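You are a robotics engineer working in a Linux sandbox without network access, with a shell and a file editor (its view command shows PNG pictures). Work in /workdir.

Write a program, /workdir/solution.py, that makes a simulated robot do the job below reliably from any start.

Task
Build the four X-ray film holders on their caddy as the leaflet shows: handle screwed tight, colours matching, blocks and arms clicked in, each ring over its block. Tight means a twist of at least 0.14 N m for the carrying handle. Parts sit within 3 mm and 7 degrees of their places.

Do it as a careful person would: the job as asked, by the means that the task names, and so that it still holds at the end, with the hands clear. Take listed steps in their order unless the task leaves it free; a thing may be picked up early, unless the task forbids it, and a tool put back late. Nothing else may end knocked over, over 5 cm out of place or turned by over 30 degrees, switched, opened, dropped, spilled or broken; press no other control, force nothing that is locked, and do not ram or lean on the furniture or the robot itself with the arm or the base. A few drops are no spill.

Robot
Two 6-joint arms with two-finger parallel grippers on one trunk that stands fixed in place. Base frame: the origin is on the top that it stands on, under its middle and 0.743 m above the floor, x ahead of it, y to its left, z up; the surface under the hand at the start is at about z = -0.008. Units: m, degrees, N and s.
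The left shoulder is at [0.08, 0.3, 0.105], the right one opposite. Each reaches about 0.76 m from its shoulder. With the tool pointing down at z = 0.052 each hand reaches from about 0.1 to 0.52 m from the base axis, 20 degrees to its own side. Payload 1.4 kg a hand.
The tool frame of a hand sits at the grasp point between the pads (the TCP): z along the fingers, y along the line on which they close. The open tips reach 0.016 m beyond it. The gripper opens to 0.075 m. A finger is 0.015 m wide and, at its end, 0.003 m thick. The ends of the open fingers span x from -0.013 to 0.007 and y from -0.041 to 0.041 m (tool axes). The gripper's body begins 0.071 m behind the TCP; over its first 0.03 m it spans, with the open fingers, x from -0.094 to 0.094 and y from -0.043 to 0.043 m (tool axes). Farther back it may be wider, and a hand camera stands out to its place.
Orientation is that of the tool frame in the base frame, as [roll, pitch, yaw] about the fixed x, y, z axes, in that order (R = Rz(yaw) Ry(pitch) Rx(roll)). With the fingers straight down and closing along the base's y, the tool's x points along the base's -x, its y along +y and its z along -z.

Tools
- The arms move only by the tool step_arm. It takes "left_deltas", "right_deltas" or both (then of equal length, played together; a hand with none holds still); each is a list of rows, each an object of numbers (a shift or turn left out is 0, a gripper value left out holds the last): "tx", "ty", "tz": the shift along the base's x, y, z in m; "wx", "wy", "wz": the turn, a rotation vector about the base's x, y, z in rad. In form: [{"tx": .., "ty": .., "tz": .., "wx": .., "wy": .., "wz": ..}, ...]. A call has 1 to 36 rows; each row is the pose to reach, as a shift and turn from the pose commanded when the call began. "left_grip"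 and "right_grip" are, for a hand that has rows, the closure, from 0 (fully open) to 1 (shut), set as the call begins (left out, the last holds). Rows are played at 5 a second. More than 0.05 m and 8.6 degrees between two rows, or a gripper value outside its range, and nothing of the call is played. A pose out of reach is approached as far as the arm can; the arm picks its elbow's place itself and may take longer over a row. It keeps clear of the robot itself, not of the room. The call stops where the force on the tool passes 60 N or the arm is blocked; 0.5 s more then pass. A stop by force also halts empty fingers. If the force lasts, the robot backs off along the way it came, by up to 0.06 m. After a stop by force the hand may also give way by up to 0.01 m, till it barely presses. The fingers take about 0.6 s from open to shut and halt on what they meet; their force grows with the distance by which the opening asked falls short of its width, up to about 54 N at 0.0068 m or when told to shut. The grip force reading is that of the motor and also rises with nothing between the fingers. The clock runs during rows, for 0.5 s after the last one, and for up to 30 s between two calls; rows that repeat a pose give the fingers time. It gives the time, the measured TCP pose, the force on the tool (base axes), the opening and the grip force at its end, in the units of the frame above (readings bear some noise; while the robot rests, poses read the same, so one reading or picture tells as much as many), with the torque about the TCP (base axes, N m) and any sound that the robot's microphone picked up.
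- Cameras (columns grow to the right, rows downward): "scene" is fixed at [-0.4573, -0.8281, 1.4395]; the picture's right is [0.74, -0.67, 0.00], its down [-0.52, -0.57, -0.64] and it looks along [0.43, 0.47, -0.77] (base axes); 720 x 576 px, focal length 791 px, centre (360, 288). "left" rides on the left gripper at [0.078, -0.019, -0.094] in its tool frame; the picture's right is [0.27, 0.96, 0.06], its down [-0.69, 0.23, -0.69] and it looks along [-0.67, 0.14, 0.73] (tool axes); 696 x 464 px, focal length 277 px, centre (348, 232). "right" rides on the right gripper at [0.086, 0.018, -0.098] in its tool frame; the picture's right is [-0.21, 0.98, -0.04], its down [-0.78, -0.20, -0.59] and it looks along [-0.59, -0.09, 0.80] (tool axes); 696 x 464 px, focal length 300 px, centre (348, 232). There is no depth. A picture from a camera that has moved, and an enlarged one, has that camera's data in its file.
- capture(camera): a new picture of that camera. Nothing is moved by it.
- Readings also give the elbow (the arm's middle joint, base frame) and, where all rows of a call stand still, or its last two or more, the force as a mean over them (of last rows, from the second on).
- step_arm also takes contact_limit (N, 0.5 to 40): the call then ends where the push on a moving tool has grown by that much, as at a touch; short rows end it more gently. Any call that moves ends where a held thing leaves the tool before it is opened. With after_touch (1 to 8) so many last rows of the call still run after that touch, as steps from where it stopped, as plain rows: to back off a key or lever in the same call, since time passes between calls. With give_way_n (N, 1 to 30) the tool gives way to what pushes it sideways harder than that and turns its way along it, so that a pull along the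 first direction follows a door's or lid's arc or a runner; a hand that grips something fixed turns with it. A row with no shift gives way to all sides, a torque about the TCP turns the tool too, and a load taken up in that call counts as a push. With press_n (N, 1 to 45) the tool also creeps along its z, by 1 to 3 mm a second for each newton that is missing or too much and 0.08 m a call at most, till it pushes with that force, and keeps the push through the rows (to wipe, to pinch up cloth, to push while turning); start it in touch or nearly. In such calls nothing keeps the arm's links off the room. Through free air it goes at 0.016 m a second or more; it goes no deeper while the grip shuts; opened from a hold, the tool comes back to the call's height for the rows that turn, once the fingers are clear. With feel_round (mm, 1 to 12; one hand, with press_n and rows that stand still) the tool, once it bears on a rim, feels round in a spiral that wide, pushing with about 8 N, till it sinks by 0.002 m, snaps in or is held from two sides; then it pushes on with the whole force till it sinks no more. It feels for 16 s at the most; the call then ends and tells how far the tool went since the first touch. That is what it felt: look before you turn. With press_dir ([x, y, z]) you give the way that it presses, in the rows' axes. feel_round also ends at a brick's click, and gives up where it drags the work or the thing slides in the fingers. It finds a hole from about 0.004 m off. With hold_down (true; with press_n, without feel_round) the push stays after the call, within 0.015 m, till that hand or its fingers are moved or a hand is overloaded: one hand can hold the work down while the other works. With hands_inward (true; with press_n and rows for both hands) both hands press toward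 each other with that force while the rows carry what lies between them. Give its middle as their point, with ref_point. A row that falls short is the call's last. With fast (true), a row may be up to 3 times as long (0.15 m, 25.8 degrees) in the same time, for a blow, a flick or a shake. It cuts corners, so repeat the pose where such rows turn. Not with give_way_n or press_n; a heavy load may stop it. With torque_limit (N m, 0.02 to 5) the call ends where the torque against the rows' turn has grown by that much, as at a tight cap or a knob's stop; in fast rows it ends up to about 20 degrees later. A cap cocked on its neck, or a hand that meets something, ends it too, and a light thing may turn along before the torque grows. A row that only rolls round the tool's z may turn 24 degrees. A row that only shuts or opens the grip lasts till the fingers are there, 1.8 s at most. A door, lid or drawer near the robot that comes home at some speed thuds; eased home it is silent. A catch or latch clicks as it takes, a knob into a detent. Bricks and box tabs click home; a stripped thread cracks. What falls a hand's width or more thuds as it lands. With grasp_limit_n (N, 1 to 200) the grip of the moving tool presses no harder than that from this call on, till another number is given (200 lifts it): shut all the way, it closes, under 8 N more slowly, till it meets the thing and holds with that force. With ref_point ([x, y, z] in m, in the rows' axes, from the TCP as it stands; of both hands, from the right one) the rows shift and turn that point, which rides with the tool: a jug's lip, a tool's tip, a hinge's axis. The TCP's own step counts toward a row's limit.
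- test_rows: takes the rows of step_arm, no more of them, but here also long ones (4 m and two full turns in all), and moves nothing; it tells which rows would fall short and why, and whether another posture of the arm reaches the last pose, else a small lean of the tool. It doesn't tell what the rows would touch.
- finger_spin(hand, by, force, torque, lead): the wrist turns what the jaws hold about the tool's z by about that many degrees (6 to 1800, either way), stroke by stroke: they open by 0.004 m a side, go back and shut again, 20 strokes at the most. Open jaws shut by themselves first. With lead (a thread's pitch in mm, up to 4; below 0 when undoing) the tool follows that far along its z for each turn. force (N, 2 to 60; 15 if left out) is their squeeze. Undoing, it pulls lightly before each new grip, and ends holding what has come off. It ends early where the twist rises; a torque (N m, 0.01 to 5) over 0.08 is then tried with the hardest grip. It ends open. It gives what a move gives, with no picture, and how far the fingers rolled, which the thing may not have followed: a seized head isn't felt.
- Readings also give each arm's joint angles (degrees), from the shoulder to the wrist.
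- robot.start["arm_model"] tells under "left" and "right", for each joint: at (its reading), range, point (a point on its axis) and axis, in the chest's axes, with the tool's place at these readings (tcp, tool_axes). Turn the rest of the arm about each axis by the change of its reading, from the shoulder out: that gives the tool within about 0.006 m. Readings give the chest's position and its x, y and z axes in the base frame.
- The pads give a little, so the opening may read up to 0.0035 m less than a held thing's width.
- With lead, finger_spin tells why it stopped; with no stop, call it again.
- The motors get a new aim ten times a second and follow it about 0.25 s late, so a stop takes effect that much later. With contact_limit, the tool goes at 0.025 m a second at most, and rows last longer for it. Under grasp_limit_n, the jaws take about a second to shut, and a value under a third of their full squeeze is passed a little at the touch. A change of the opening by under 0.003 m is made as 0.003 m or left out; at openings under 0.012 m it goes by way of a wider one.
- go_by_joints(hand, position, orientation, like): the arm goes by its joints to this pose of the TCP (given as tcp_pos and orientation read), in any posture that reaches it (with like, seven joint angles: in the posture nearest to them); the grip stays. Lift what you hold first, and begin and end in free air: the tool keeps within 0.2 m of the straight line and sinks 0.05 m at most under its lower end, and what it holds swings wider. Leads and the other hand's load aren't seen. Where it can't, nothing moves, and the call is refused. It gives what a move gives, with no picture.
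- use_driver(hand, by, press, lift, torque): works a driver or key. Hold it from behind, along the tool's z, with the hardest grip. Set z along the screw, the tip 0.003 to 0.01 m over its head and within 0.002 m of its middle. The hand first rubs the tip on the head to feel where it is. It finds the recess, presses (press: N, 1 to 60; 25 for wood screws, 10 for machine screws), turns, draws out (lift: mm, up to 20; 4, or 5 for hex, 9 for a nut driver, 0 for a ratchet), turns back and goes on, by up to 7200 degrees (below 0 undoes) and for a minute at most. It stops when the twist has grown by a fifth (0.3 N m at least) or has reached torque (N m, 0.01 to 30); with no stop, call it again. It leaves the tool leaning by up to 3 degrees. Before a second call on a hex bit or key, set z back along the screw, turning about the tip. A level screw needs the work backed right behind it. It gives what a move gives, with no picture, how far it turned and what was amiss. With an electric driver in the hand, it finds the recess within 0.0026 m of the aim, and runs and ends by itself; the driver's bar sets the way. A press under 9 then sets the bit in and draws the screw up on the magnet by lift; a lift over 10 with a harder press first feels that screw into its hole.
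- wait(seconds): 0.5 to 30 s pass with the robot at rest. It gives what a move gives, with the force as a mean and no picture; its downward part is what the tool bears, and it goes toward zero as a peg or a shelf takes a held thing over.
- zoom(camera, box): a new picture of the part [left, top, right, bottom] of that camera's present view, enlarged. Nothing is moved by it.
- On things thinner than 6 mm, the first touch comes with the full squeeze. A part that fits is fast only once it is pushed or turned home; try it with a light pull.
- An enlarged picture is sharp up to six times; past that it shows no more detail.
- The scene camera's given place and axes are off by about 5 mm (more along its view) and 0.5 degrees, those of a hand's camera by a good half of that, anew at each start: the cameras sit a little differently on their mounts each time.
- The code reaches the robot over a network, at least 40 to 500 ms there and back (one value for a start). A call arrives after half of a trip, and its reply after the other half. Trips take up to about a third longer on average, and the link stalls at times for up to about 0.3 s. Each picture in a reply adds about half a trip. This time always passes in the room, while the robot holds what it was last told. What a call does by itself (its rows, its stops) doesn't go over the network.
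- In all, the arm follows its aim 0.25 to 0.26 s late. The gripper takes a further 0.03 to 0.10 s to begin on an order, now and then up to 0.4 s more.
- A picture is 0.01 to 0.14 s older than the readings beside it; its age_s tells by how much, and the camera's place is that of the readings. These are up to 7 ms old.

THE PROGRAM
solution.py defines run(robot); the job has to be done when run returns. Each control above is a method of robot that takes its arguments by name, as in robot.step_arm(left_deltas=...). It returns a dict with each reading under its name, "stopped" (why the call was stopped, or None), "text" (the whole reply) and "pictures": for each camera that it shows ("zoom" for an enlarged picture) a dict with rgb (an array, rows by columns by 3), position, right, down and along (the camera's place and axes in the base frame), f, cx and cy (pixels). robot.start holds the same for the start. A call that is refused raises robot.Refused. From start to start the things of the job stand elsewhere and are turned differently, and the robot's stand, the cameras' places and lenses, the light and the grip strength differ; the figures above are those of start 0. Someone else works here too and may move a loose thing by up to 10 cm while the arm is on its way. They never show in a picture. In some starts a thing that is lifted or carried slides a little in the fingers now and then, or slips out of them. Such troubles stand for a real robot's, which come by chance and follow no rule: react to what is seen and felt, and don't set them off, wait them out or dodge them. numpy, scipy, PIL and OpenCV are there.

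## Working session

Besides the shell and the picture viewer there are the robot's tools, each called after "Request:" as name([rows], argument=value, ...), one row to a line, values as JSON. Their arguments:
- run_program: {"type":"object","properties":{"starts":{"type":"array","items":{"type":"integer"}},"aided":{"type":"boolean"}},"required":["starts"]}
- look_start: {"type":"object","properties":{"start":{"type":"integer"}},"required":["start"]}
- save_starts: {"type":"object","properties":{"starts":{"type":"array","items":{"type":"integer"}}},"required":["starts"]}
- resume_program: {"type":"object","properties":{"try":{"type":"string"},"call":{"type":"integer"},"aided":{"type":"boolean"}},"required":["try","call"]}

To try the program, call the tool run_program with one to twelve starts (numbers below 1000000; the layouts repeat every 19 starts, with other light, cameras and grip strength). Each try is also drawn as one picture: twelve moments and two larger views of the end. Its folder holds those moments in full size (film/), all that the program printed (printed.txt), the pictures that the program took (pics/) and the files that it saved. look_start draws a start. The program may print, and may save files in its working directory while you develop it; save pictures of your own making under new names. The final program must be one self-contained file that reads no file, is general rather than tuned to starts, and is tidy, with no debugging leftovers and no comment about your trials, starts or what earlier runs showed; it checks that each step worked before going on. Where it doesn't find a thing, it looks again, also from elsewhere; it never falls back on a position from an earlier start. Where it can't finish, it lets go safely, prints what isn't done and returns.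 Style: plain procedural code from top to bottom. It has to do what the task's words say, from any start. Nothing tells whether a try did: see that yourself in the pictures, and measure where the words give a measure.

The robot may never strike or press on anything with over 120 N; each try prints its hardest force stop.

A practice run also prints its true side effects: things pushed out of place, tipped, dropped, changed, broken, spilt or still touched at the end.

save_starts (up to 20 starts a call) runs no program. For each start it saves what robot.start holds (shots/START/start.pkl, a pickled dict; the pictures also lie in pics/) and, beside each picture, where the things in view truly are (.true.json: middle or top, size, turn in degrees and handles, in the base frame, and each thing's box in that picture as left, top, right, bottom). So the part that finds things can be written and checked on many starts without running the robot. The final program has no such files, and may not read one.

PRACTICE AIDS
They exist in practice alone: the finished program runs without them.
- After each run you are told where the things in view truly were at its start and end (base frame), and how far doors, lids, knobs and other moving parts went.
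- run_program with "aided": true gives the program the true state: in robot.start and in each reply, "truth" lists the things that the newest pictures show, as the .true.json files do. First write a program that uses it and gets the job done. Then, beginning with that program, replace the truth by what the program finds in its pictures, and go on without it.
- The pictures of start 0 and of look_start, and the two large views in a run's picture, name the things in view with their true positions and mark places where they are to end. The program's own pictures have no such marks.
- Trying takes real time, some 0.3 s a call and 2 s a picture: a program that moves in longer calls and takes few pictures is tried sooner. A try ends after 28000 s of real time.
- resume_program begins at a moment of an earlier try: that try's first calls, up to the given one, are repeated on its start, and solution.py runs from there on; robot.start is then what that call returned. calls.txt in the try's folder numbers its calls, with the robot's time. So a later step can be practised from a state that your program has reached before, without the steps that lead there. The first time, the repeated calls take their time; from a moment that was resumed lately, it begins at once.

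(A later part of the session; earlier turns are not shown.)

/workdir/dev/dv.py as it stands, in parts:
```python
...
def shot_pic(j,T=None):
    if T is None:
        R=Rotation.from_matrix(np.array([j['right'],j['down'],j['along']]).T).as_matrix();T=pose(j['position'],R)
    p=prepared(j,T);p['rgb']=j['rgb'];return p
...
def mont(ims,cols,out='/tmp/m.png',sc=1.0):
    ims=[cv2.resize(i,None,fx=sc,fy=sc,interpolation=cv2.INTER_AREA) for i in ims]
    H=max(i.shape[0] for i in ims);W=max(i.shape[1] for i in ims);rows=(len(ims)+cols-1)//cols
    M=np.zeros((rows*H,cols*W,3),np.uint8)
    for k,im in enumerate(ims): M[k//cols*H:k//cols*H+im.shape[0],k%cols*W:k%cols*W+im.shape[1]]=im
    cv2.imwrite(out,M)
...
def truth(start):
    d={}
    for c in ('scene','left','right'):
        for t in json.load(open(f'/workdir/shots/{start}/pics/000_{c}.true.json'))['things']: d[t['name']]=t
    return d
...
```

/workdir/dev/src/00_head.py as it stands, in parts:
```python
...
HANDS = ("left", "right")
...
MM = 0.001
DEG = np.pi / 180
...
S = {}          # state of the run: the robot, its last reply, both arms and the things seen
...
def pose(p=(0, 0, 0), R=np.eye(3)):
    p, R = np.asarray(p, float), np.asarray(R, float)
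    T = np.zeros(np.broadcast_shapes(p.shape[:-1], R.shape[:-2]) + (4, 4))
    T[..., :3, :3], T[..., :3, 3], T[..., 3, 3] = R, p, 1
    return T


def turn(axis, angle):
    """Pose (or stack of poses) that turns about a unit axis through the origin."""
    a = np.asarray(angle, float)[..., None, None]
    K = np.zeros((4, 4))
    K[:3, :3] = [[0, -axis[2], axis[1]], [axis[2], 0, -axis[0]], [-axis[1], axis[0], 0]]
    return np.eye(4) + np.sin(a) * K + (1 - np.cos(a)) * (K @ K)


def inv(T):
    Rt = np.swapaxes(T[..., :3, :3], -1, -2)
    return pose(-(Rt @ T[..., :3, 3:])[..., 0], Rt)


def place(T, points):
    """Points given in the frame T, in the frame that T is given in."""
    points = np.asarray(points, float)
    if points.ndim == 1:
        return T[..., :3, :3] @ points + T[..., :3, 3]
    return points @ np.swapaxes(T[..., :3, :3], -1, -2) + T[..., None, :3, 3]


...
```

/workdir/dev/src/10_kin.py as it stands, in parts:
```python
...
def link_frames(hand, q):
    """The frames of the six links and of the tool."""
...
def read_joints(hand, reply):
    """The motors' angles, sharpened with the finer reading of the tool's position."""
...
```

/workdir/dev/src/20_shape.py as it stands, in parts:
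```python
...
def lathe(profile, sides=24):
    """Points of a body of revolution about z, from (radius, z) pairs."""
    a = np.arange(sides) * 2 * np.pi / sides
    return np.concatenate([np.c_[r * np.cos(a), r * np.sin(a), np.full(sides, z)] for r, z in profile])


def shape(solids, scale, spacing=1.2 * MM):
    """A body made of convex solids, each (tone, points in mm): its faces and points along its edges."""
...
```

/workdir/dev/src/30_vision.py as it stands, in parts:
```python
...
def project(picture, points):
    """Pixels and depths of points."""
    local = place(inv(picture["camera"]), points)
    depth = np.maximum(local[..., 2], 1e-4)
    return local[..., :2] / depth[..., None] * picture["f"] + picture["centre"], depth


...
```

View /workdir/start0/pics/000_scene.png

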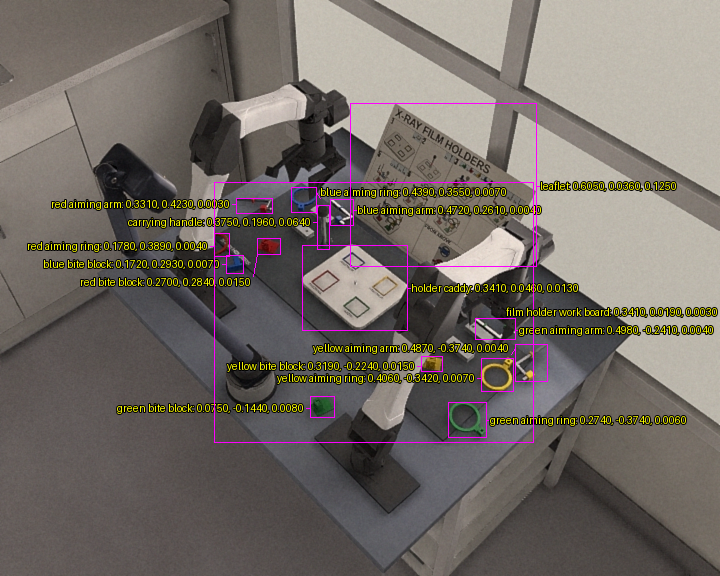

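```bash
cd /workdir; ls runs runs/002_start0/pics runs/005_start0/pics | head -120; cat shots/0/pics/000_scene.true.json | head -60; cat dev/mont.py
```

```text
runs:
002_start0
003_start0
004_start0
005_start0
006_start14
007_start14
008_start0
009_start0
009_start3
010_start3

runs/002_start0/pics:
000_left.json
000_left.png
000_right.json
000_right.png
000_scene.json
000_scene.png
001_zoom.json
001_zoom.png
002_zoom.json
002_zoom.png
003_zoom.json
003_zoom.png
004_zoom.json
004_zoom.png
005_zoom.json
005_zoom.png
006_zoom.json
006_zoom.png
009_left.json
009_left.png

runs/005_start0/pics:
000_left.json
000_left.png
000_right.json
000_right.png
000_scene.json
000_scene.png
003_right.json
003_right.png
004_zoom.json
004_zoom.png
007_right.json
007_right.png
008_zoom.json
008_zoom.png
011_right.json
011_right.png
012_zoom.json
012_zoom.png
017_right.json
017_right.png
018_zoom.json
018_zoom.png
021_right.json
021_right.png
022_zoom.json
022_zoom.png
027_left.json
027_left.png
028_zoom.json
028_zoom.png
029_zoom.json
029_zoom.png
032_left.json
032_left.png
033_zoom.json
033_zoom.png
034_zoom.json
034_zoom.png
037_left.json
037_left.png
038_zoom.json
038_zoom.png
039_zoom.json
039_zoom.png
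044_left.json
044_left.png
045_zoom.json
045_zoom.png
048_left.json
048_left.png
049_zoom.json
049_zoom.png
053_left.json
053_left.png
054_zoom.json
054_zoom.png
056_left.json
056_left.png
057_zoom.json
057_zoom.png
{"time_s": 0.0, "things": [{"name": "blue aiming ring", "centre": [0.439, 0.355, 0.007], "size": [0.085, 0.066, 0.014], "yaw": -138.0, "tilt": 0, "foot_top_z": [0.0, 0.014], "box": [291, 187, 316, 212]}, {"name": "yellow aiming ring", "centre": [0.406, -0.342, 0.007], "size": [0.085, 0.066, 0.014], "yaw": 7.0, "tilt": 0, "foot_top_z": [0.0, 0.014], "box": [481, 358, 513, 391]}, {"name": "red aiming ring", "centre": [0.178, 0.389, 0.004], "size": [0.085, 0.066, 0.014], "yaw": 93.0, "tilt": 10, "foot_top_z": [-0.009, 0.018], "box": [214, 233, 229, 256]}, {"name": "green aiming ring", "centre": [0.274, -0.374, 0.006], "size": [0.085, 0.066, 0.014], "yaw": -88.0, "tilt": 10, "foot_top_z": [-0.008, 0.02], "box": [448, 402, 486, 437]}, {"name": "carrying handle", "centre": [0.375, 0.196, 0.064], "size": [0.027, 0.027, 0.128], "yaw": 35.0, "tilt": 0, "foot_top_z": [0.0, 0.128], "box": [317, 205, 329, 249]}, {"name": "blue bite block", "centre": [0.172, 0.293, 0.007], "size": [0.039, 0.025, 0.031], "yaw": 154.0, "tilt": 79, "foot_top_z": [-0.008, 0.023], "box": [226, 255, 243, 273]}, {"name": "blue aiming arm", "centre": [0.472, 0.261, 0.004], "size": [0.049, 0.016, 0.105], "yaw": 175.0, "tilt": 93, "foot_top_z": [-0.013, 0.02], "box": [330, 199, 353, 225]}, {"name": "yellow bite block", "centre": [0.319, -0.224, 0.015], "size": [0.031, 0.041, 0.031], "yaw": -146.0, "tilt": 0, "foot_top_z": [0.0, 0.031], "box": [421, 356, 442, 371]}, {"name": "yellow aiming arm", "centre": [0.487, -0.374, 0.004], "size": [0.049, 0.016, 0.105], "yaw": 83.0, "tilt": 88, "foot_top_z": [-0.008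, 0.016], "box": [515, 344, 547, 381]}, {"name": "red bite block", "centre": [0.27, 0.284, 0.015], "size": [0.035, 0.045, 0.031], "yaw": 26.0, "tilt": 0, "foot_top_z": [0.0, 0.031], "box": [257, 238, 280, 254]}, {"name": "red aiming arm", "centre": [0.331, 0.423, 0.003], "size": [0.049, 0.016, 0.105], "yaw": -143.0, "tilt": 95, "foot_top_z": [-0.014, 0.02], "box": [236, 198, 272, 213]}, {"name": "green bite block", "centre": [0.075, -0.144, 0.008], "size": [0.041, 0.033, 0.031], "yaw": 168.0, "tilt": 0, "foot_top_z": [-0.008, 0.023], "box": [310, 396, 334, 417]}, {"name": "green aiming arm", "centre": [0.498, -0.241, 0.004], "size": [0.049, 0.016, 0.105], "yaw": -176.0, "tilt": 87, "foot_top_z": [-0.008, 0.017], "box": [475, 318, 515, 339]}, {"name": "holder caddy", "centre": [0.341, 0.046, 0.013], "size": [0.203, 0.174, 0.025], "yaw": -89.0, "tilt": 0, "foot_top_z": [0.0, 0.025], "box": [302, 245, 407, 330]}, {"name": "film holder work board", "centre": [0.341, 0.019, 0.003], "size": [0.775, 0.291, 0.022], "yaw": -89.0, "tilt": 0, "foot_top_z": [-0.008, 0.015], "box": [214, 182, 533, 442]}, {"name": "leaflet", "centre": [0.605, 0.036, 0.125], "size": [0.42, 0.193, 0.265], "yaw": -88.0, "tilt": 0, "foot_top_z": [-0.008, 0.258], "box": [350, 103, 536, 266]}]}import sys,cv2,numpy as np
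# usage: mont.py out cols scale [rot] files
out=sys.argv[1];cols=int(sys.argv[2]);sc=float(sys.argv[3]);fs=sys.argv[4:]
rot=False
if fs[0]=='rot':rot=True;fs=fs[1:]
ims=[]
for f in fs:
    im=cv2.imread(f)
    if rot: im=im[::-1,::-1].copy()
    im=cv2.resize(im,None,fx=sc,fy=sc,interpolation=cv2.INTER_AREA)
    cv2.putText(im,f.split('/')[-1][:-4],(3,12),0,0.45,(255,0,255),1,cv2.LINE_AA)
    ims.append(im)
H=max(i.shape[0] for i in ims);W=max(i.shape[1] for i in ims)
rows=(len(ims)+cols-1)//cols
M=np.zeros((rows*H,cols*W,3),np.uint8)
for k,im in enumerate(ims): M[k//cols*H:k//cols*H+im.shape[0],k%cols*W:k%cols*W+im.shape[1]]=im
cv2.imwrite(out,M)
```

```bash
cd /workdir; python3 dev/mont.py /tmp/m.png 3 0.75 runs/002_start0/pics/00[1-6]_zoom.png; python3 dev/mont.py /tmp/m2.png 4 0.55 runs/005_start0/pics/{004,008,018,022,028,033,054,057}_zoom.png runs/005_start0/pics/{003_right,027_left,000_left,000_right}.png
```

```text
(no output)
```

View /tmp/m.png

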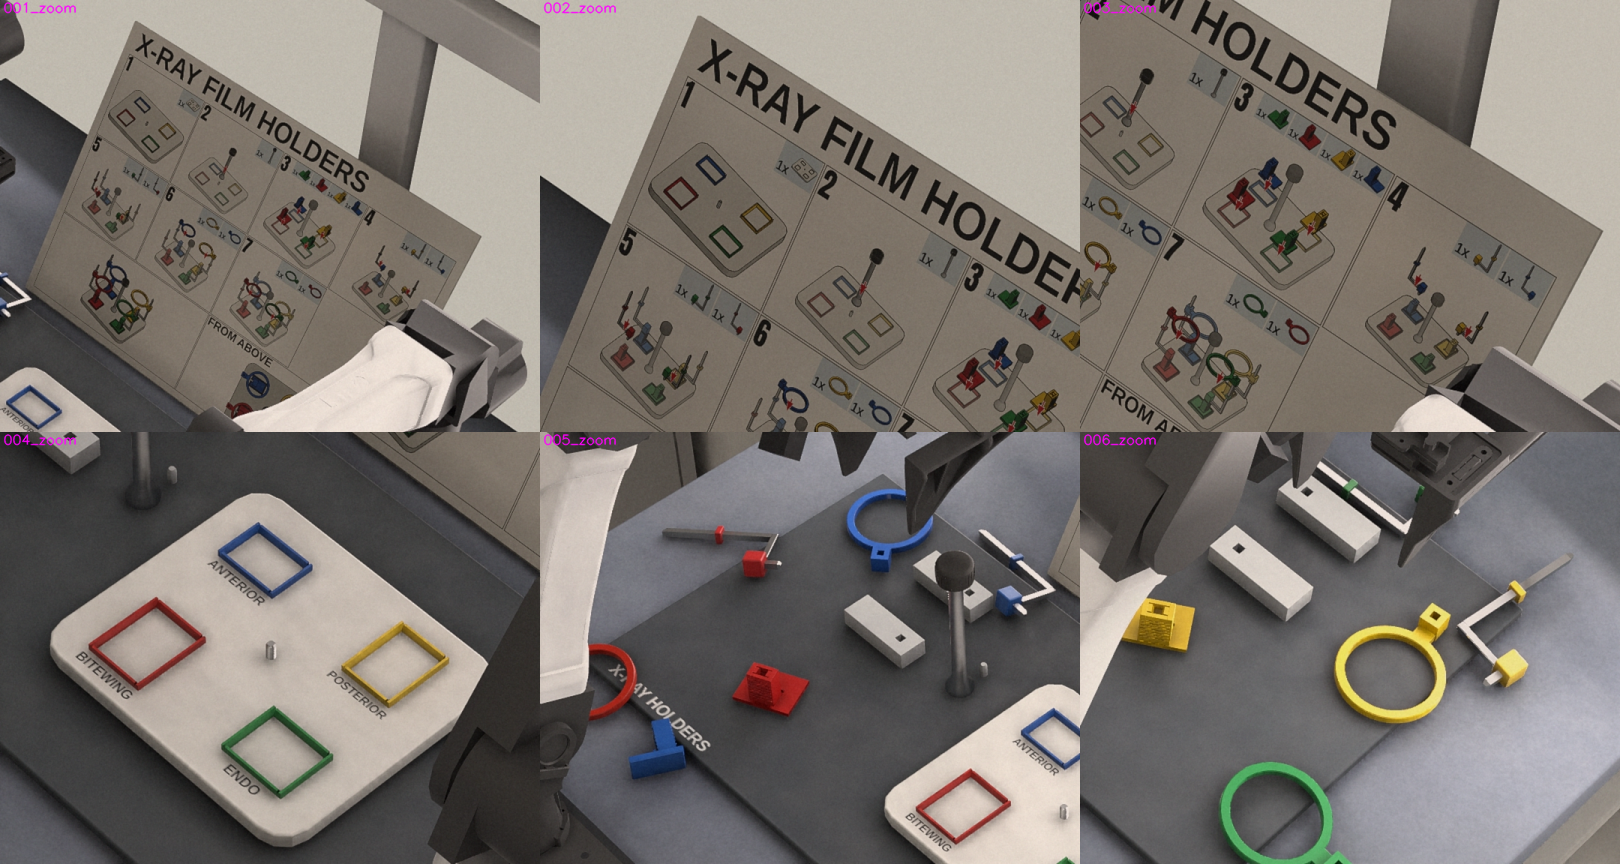

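View /tmp/m2.png

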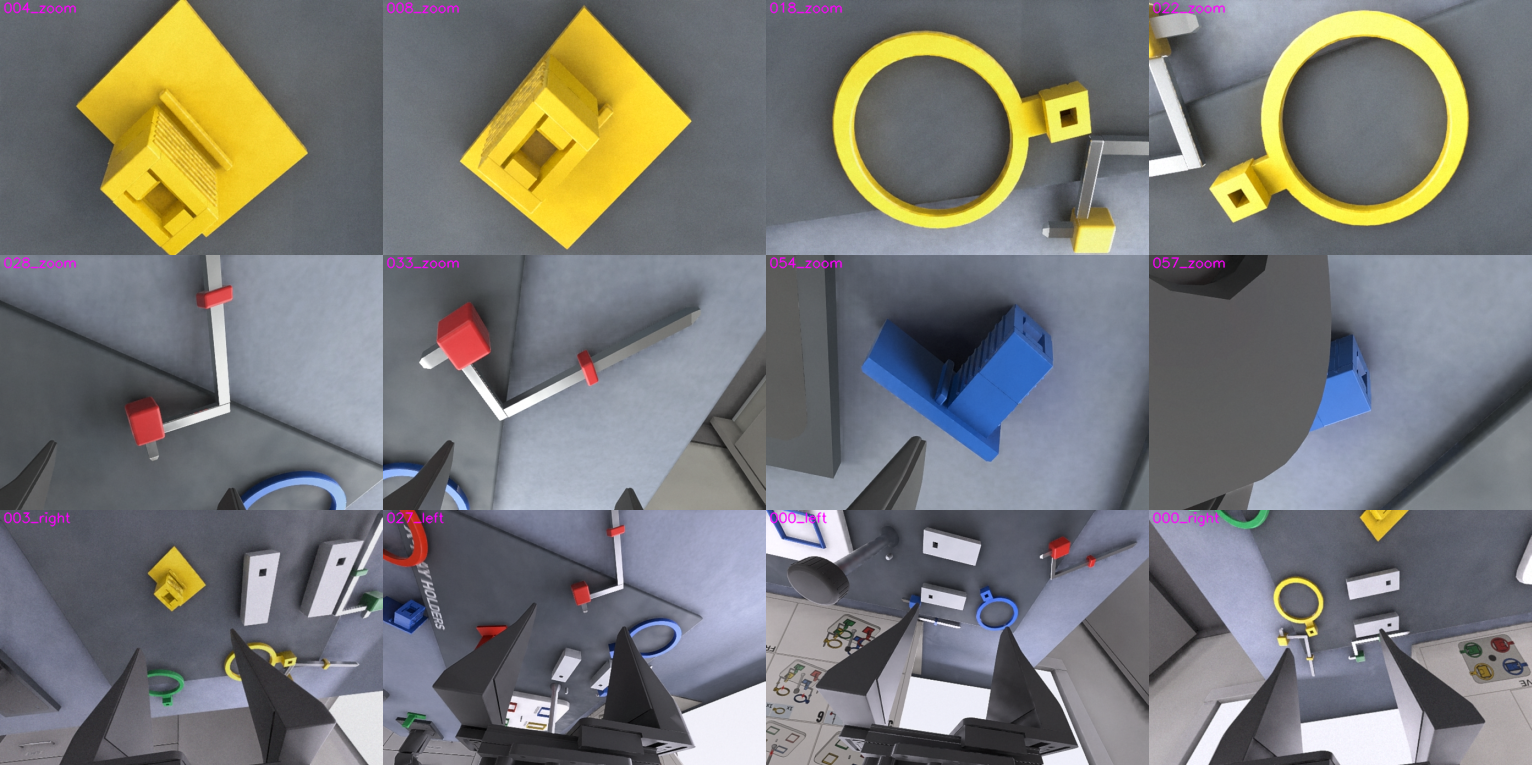

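```bash
cd /workdir/dev; cat > /tmp/a.py <<'E'
exec(open('/workdir/dev/dv.py').read())
for st in range(19):
    if st==5: continue
    T=truth(st);c=T['holder caddy'];b=T['film holder work board'];l=T.get('leaflet');s=b['size'][0]/.8
    C=pose(c['centre'][:2]+[0])@turn(Z,(c['yaw']+90)*DEG)
    f=lambda t:place(inv(C),t['centre'])[:2]*1000
    others=[k for k in T if not any(w in k for w in('aiming','bite','handle','caddy','board','leaflet'))]
    h=T.get('carrying handle')
    far=max((f(T[k])[0],f(T[k])[1]) for k in T if 'aiming' in k or 'bite' in k)
    print(st,'%.3f'%s,c['centre'][:2],'board',f(b)/s,b['yaw']-c['yaw'],'leaf',f(l),l['yaw']-c['yaw'],'handle',f(h)/s if h else None,'far',np.array(far),others)
s=pickle.load(open('/workdir/shots/0/start.pkl','rb'));print(s.keys());print(s['arm_model']['left'])
E
python3 /tmp/a.py
```

```text
0 0.969 [0.341, 0.046] board [ -0.49 -27.87] 0.0 leaf [263.79 -14.61] 1.0 handle [ 37.79 154.2 ] far [ 151.97 -289.7 ] []
1 0.932 [0.351, -0.016] board [  0.2  -28.07] 0.0 leaf [261.82 -64.57] -2.0 handle [ 38.21 137.59] far [ 166.69 -348.28] []Traceback (most recent call last):
  File "/tmp/a.py", line 10, in <module>
    print(st,'%.3f'%s,c['centre'][:2],'board',f(b)/s,b['yaw']-c['yaw'],'leaf',f(l),l['yaw']-c['yaw'],'handle',f(h)/s if h else None,'far',np.array(far),others)
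                                                                              ~^^^
  File "/tmp/a.py", line 6, in <lambda>
    f=lambda t:place(inv(C),t['centre'])[:2]*1000
                            ~^^^^^^^^^^
TypeError: 'NoneType' object is not subscriptable
```

```bash
cd /workdir/dev; sed -i "s/'leaf',f(l),l\['yaw'\]-c\['yaw'\]/'leaf',l and (f(l),l['yaw']-c['yaw'])/" /tmp/a.py; python3 /tmp/a.py
```

```text
0 0.969 [0.341, 0.046] board [ -0.49 -27.87] 0.0 leaf (array([263.79, -14.61]), 1.0) handle [ 37.79 154.2 ] far [ 151.97 -289.7 ] []
1 0.932 [0.351, -0.016] board [  0.2  -28.07] 0.0 leaf (array([261.82, -64.57]), -2.0) handle [ 38.21 137.59] far [ 166.69 -348.28] []
2 0.994 [0.356, 0.134] board [  0.49 -28.17] 0.0 leaf None handle [ 41.93 134.59] far [ 168.3  -302.11] ['goods tray']
3 0.966 [0.362, -0.018] board [  0.37 -28.02] 0.0 leaf None handle [ 76.94 141.79] far [ 145.35 -307.5 ] ['goods tray']
4 0.961 [0.323, 0.084] board [  0.57 -27.06] 0.0 leaf (array([269.71, -18.71]), -1.0) handle [ 60.68 138.36] far [ 164.55 -313.92] []
6 0.954 [0.344, 0.071] board [  0.12 -28.39] 0.0 leaf (array([261.75, -41.36]), 1.0) handle [ 42.22 137.89] far [ 160.89 -293.94] []
7 0.971 [0.347, 0.006] board [ -0.06 -27.82] 0.0 leaf (array([259.59, -40.97]), 1.0) handle [ 36.09 146.52] far [  89.29 -379.11] []
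8 0.964 [0.36, 0.135] board [  0.61 -28.09] 0.0 leaf (array([255.02, -25.38]), 0.0) handle [ 58.92 152.77] far [ 161.79 -275.85] []
9 0.984 [0.331, 0.001] board [  0.42 -27.46] 0.0 leaf (array([264.41, -58.24]), -1.0) handle [ 53.73 140.23] far [154.81 332.56] []
10 0.950 [0.356, 0.104] board [  0.77 -27.44] 0.0 leaf (array([262.28, -36.79]), 0.0) handle [ 50.93 139.77] far [ 137.29 -330.46] []
11 0.935 [0.364, 0.01] board [ -0.1  -27.83] 0.0 leaf (array([255.14, -28.11]), 0.0) handle [ 68.05 135.08] far [141.28 281.1 ] []
12 0.943 [0.326, -0.018] board [  0.44 -28.66] 0.0 leaf (array([264.74,  -7.15]), 1.0) handle [ 37.12 163.44] far [ 165.69 -352.81] []
13 0.954 [0.358, -0.016] board [ -0.17 -28.48] 0.0 leaf (array([255.06, -25.48]), 0.0) handle [ 76.09 138.73] far [  94.95 -319.83] []
14 0.955 [0.298, 0.06] board [ -0.06 -28.29] 0.0 leaf (array([260.38, -34.93]), 0.0) handle [ 52.87 166.34] far [ 157.96 -368.71] []
15 0.975 [0.357, 0.139] board [  0.   -27.69] 0.0 leaf (array([269., -13.]), 0.0) handle [ 37.95 156.92] far [ 150. -284.] []
16 0.956 [0.307, -0.039] board [ -0.84 -27.5 ] 0.0 leaf (array([268.27, -10.38]), 0.0) handle [ 76.45 141.09] far [149.18 327.62] []
17 0.930 [0.329, 0.164] board [  0.   -27.96] 0.0 leaf (array([261., -21.]), -1.0) handle [ 55.91 133.33] far [ 155. -393.] []
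18 0.940 [0.364, -0.01] board [  0.44 -28.74] 0.0 leaf (array([268.2 , -35.01]), -1.0) handle [ 77.25 152.12] far [ 168.64 -332.63] []
dict_keys(['stopped', 'text', 'clock', 'left_tcp_pos', 'left_orientation', 'left_wrist_force', 'left_torque', 'left_opening', 'left_grasp_force', 'left_joint angles', 'left_elbow', 'right_tcp_pos', 'right_orientation', 'right_wrist_force', 'right_torque', 'right_opening', 'right_grasp_force', 'right_joint angles', 'right_elbow', 'chest position', 'chest axes', 'pictures', 'arm_model'])
{'at': [0.48, 24.63, 0.0, 75.57, 81.41, 89.57, 0.64], 'range': [[-148.0, 173.0], [-88.0, 118.0], [0.0, 0.0], [2.0, 175.0], [-88.0, 88.0], [2.0, 178.0], [-118.0, 118.0]], 'point': [[0.06, 0.3, -0.0409], [0.08, 0.2998, 0.0], [0.08, 0.2998, 0.0], [0.19, 0.2989, 0.24], [0.4418, 0.2968, 0.2557], [0.4792, 0.2965, 0.1806], [0.4387, 0.2966, 0.1464]], 'axis': [[0.0, 0.0, -1.0], [0.0084, 1.0, 0.0], [0.0, 0.0, 0.0], [0.0084, 1.0, 0.0], [0.0084, 1.0, 0.0], [0.9996, -0.0084, -0.0281], [0.0282, 0.0072, 0.9996]], 'slides': [False, False, False, False, False, False, False], 'tcp': [0.391, 0.2955, 0.0167], 'tool_axes': [[-0.9996, -0.0027, 0.0282], [-0.0029, 1.0, -0.0071], [-0.0282, -0.0072, -0.9996]]}
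```

```bash
cd /workdir; grep -oh '{"name": "goods tray[^}]*}' shots/*/pics/*.true.json; python3 dev/mont.py /tmp/m.png 3 0.75 shots/{2,3,8,12,17,18}/pics/000_scene.png
```

```text
{"name": "goods tray", "centre": [0.351, -0.231, -0.113], "size": [0.205, 0.293, 0.01], "yaw": -97.0, "tilt": 0, "foot_top_z": [-0.119, -0.108]}
{"name": "goods tray", "centre": [0.351, -0.231, -0.113], "size": [0.205, 0.293, 0.01], "yaw": -97.0, "tilt": 0, "foot_top_z": [-0.119, -0.108]}
{"name": "goods tray", "centre": [0.351, -0.231, -0.113], "size": [0.205, 0.293, 0.01], "yaw": -97.0, "tilt": 0, "foot_top_z": [-0.119, -0.108], "box": [441, 402, 504, 425]}
{"name": "goods tray", "centre": [0.332, -0.394, -0.119], "size": [0.19, 0.294, 0.01], "yaw": -95.0, "tilt": 0, "foot_top_z": [-0.124, -0.114]}
{"name": "goods tray", "centre": [0.332, -0.394, -0.119], "size": [0.19, 0.294, 0.01], "yaw": -95.0, "tilt": 0, "foot_top_z": [-0.124, -0.114]}
{"name": "goods tray", "centre": [0.332, -0.394, -0.119], "size": [0.19, 0.294, 0.01], "yaw": -95.0, "tilt": 0, "foot_top_z": [-0.124, -0.114], "box": [632, 530, 720, 576]}
```

View /tmp/m.png

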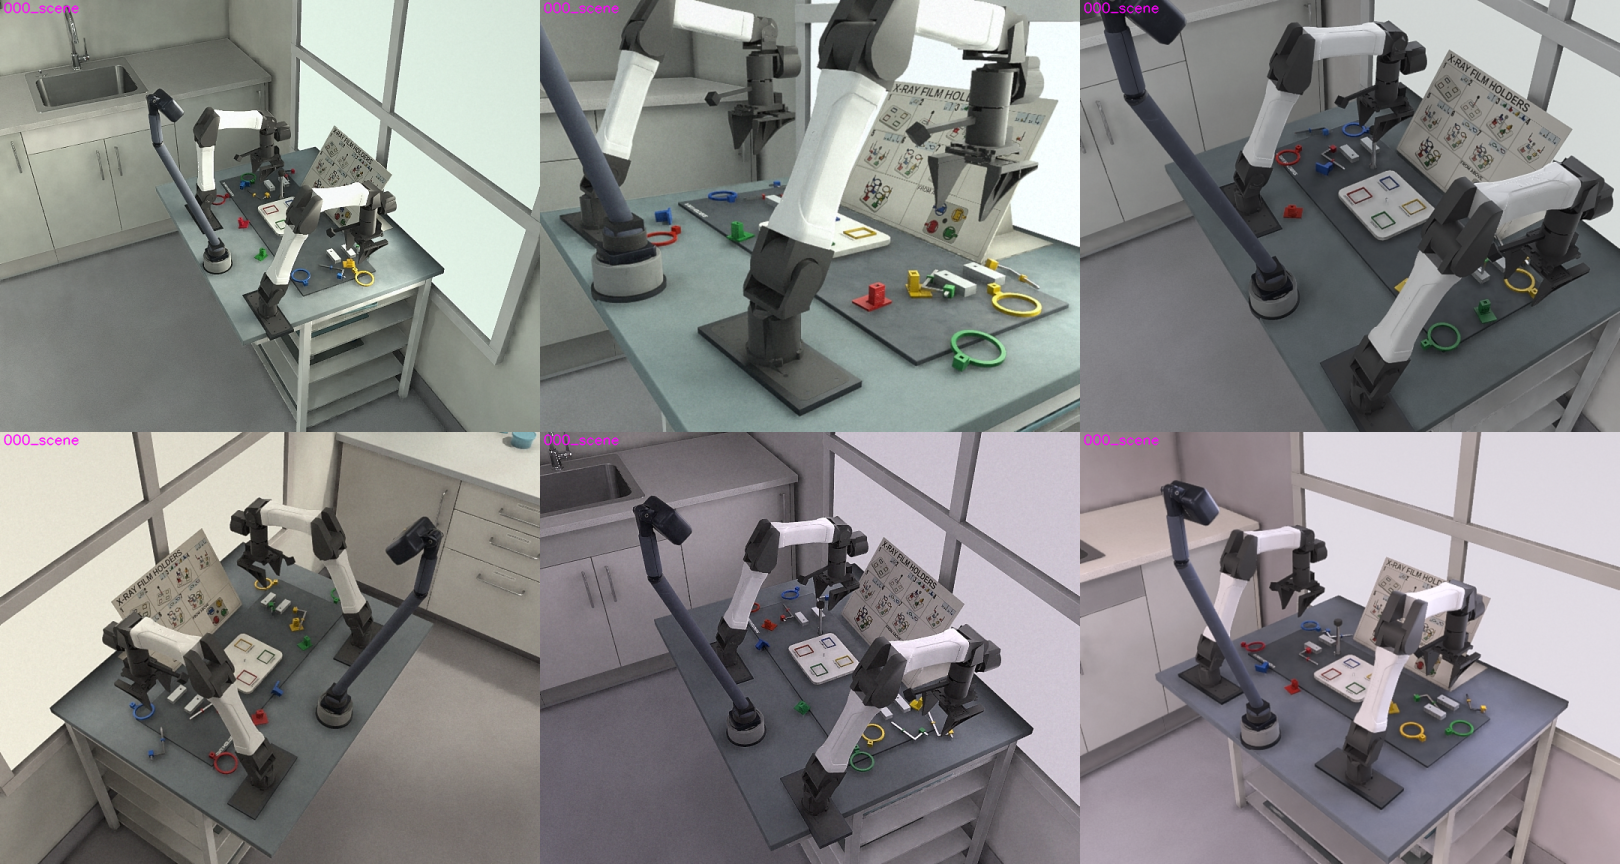

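```bash
cd /workdir/dev; cat > src/25_models.py <<'E'
# ---------------------------------------------------------------- the kit and the robot, in mm

BLOCK_FOOT = {"green": (42, 34), "red": (36, 46), "yellow": (32, 42), "blue": (40, 26)}
CORNER = {"green": (-1, -1), "red": (-1, 1), "yellow": (1, -1), "blue": (1, 1)}
POCKET_AT = np.array([47.0, 56.0])
POST_OUT, POST_TOP, CRANK, COLLAR_TOP, ROD_TOP, PEG = 9.0, 32.0, 38.0, 50.0, 95.0, 13.0
CADDY_THICK, BOARD_THICK, STAND_HIGH, STUD_HIGH = 14.0, 8.0, 15.0, 12.0
BOARD_AT = (0.0, -28.0)
STANDS_AT = ((30, 213), (95, 213), (44, -284), (109, -284))
PIN_AT = (58, 151)
# Sections of a finger: z, back and front x, inner and outer y counted from the jaw's face.
FINGER = np.array([(11.2, -3.4, 8.4, -1.1, 1.6), (-14.1, -25.6, 8.4, -0.5, 6.0), (-37.1, -45, 8.2, 0.9, 15.8),
                   (-49.1, -62, 8.2, 1.6, 20.9)])


def block_solids(colour):
    x, y = np.array(BLOCK_FOOT[colour]) / 2
    return [(colour, box((-x, x), (-y, y), (0, 4))),
            (colour, box((POST_OUT - 6.65, POST_OUT + 6.65), (-10, 10), (1, POST_TOP)))]


def square(x, half, zs, radius=0.0):
    return box((x - half, x + half), (-half, half), zs, radius)


def arm_solids(colour):
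    return [(colour, box((-7, 7), (-8, 8), (0, 16), 1.5)),
            (colour, square(CRANK, 5.5, (COLLAR_TOP - 5, COLLAR_TOP), 1.0)),
            ("steel", box((6, CRANK), (-2.5, 2.5), (0, 5))),
            ("steel", np.r_[square(CRANK, 2.5, (0, ROD_TOP - 4)), square(CRANK, 1.15, (ROD_TOP,))]),
            ("steel", np.r_[square(0, 2.5, (1, 2.5 - PEG)), square(0, 1.2, (-PEG,))])]


def ring_solids(colour):
    middle, angles = -POST_OUT - CRANK, np.linspace(0, 2 * np.pi, 33)
    wall = [[(middle + r * np.cos(a), r * np.sin(a), z) for r in (28, 34) for a in pair for z in (0, 5)]
            for pair in zip(angles, angles[1:])]
    return [(colour, points) for points in [square(0, 6.8, (0, 14)), box((middle + 32, -6), (-6, 6), (0, 5))] + wall]


def handle_solids():
    return [("steel", lathe([(11.4, 0), (11.4, 3.5), (7.5, 9.4)])), ("steel", lathe([(4.6, 8), (4.6, 115)])),
            ("dark", lathe([(11.7, 114), (13.7, 116), (13.7, 130), (11.7, 132)]))]


def caddy_solids():
    arc = np.linspace(0, np.pi / 2, 4)
    plate = [(sx * (70 + 20 * np.cos(a)), sy * (85 + 20 * np.sin(a)), z)
             for sx, sy in CORNER.values() for a in arc for z in (0, -CADDY_THICK)]
    solids = [("white", plate), ("steel", lathe([(2.8, 0), (2.8, STUD_HIGH - 1), (2, STUD_HIGH)], 12))]
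    rim = [(0, 0), (3, 0), (3, 5), (1.8, 5), (0, 1.1)]
    for colour, corner in CORNER.items():
        y, x = np.array(BLOCK_FOOT[colour]) / 2 + 0.6
        middle = np.r_[POCKET_AT * corner, 0]
        for side in (1, -1):
            solids.append((colour, middle + [(end * (x + 3), side * (y + u), z) for u, z in rim for end in (1, -1)]))
            solids.append((colour, middle + [(side * (x + u), end * y, z) for u, z in rim for end in (1, -1)]))
    return solids


def stand_solids():
    return [("white", box((-14, 54), (-12, 12), (-STAND_HIGH, 0))), ("steel", square(0, 2.9, (-0.01, 0.01)))]


def finger_solids(opening):
    sections = [[box((back, front), (side * (opening / 2 + inner), side * (opening / 2 + outer)), (z,))
                 for z, back, front, inner, outer in FINGER] for side in (1, -1)]
    return ([("dark", np.r_[a, b]) for finger in sections for a, b in zip(finger, finger[1:])]
            + [("unseen", box((-95, 12), (-70, 70), (-90, -47)))])


def bulk(*boxes):
    """A body that only matters as something in the way."""
    return shape([("unseen", box(*b)) for b in boxes], 1.0, 1.0)


LINK_BULK = {1: bulk(((-40, 40), (-45, 45), (-40, 304))), 2: bulk(((-40, 280), (-38, 38), (20, 100))),
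             3: bulk(((-35, 110), (-40, 40), (-35, 95))),
             6: bulk(((-95, 12), (-66, 66), (-90, 12)), ((-76, -12), (-32, 32), (-195, -90)),
                     ((-12, 104), (-35, 35), (-128, -78)))}


def beads(first, last, count):
    """A row of balls: x, y, z, radius."""
    return np.linspace(first, last, count) * MM


LINK_BALLS = {1: beads((0, 0, 130, 40), (0, 0, 264, 50), 4), 2: beads((20, 0, 55, 42), (245, 0, 60, 42), 7),
              3: np.r_[beads((74, 0, 0, 36), (74, 0, 62, 38), 3), beads((30, 0, 45, 40), (30, 0, 45, 40), 1)]}


def hand_balls(hand, opening):
    """Balls that fill the gripper and its camera, in the tool's frame."""
    rows = []
    for z, count in ((10, 3), (5, 3), (0, 4), (-6, 4), (-13, 4), (-21, 4), (-31, 4), (-42, 4)):
        back, front, inner, outer = (np.interp(-z, -FINGER[:, 0], column) for column in FINGER[:, 1:].T)
        y, r = opening / MM / 2 + (inner + outer) / 2, (outer - inner) / 2
        rows += [beads((back + r, side * y, z, r), (front - 0.8 * r, side * y, z, r), count) for side in (1, -1)]
    for side in (1, -1):
        y = side * (opening / MM / 2 + 13)
        rows += [beads((-82, y, -59, 12), (-3, y, -57, 12), 6), beads((-77, side * 29, -73, 16), (-8, side * 29, -73, 16), 4)]
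    lens = S[hand]["mount"][:3, 3] / MM - 9 * S[hand]["mount"][:3, 2]
    rows += [beads((-77, 0, -74, 16), (-8, 0, -74, 16), 4), beads((-44, 0, -100, 32), (-44, 0, -166, 34), 3),
             beads((-5, 0, -120, 14), (*lens[:2] - [8, 0], -118, 12), 6), beads((*lens, 18), (*lens, 18), 1)]
    return np.concatenate(rows)


def body_balls(body):
    """Balls along the edges of a body's solids."""
    rows = []
    for low, high in zip(body["low"], body["high"]):
        r = min((high - low).min() / 2, 5 * MM)
        counts = np.where(high - low < 12 * MM, 1, np.ceil((high - low - 2 * r) / (9 * MM)) + 1).astype(int)
        grid = [np.linspace(a + r, b - r, n) if n > 1 else [(a + b) / 2] for a, b, n in zip(low, high, counts)]
        r = max([r] + list((high - low)[counts == 1] / 2))
        rows += [(*p, r) for p in itertools.product(*grid)]
    return np.array(rows)


E
cat > /tmp/a.py <<'E'
exec(open('/workdir/dev/dv.py').read())
ims=[]
for st in (3,8):
    s=pickle.load(open(f'/workdir/shots/{st}/start.pkl','rb'));pic=shot_pic(s['pictures']['scene']);im=pic['rgb'][:,:,::-1].copy()
    for h in HANDS:
        m=s['arm_model'][h];b=np.array(s['chest position'])+[m['point'][0][0],m['point'][0][1],m['point'][1][2]]
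        S[h]=dict(base=b);q=read_joints(h,s);F=link_frames(h,q);S[h]['mount']=inv(F[6])@shot_pic(s['pictures'][h])['camera']
        for k,B in {**LINK_BALLS,6:hand_balls(h,.075)}.items():
            u,d=project(pic,place(F[k],B[:,:3]))
            for p,r in zip(u,B[:,3]*pic['f']/d): cv2.circle(im,(int(p[0]),int(p[1])),int(r),(0,255,0),1)
    for z in (0,.05,.1,.2,.3,.4):
      for x in (0,-.1,-.2):
        u,d=project(pic,np.array([x,0,z]));cv2.circle(im,(int(u[0]),int(u[1])),3,(0,0,255),-1)
    ims.append(im)
print(len(hand_balls(h,.03)),[len(body_balls(shape(s,1))) for s in (block_solids('red'),arm_solids('red'),ring_solids('red'),handle_solids())])
mont(ims,2)
E
python3 /tmp/a.py
```

```text
94 [54, 26, 42, 39]
```

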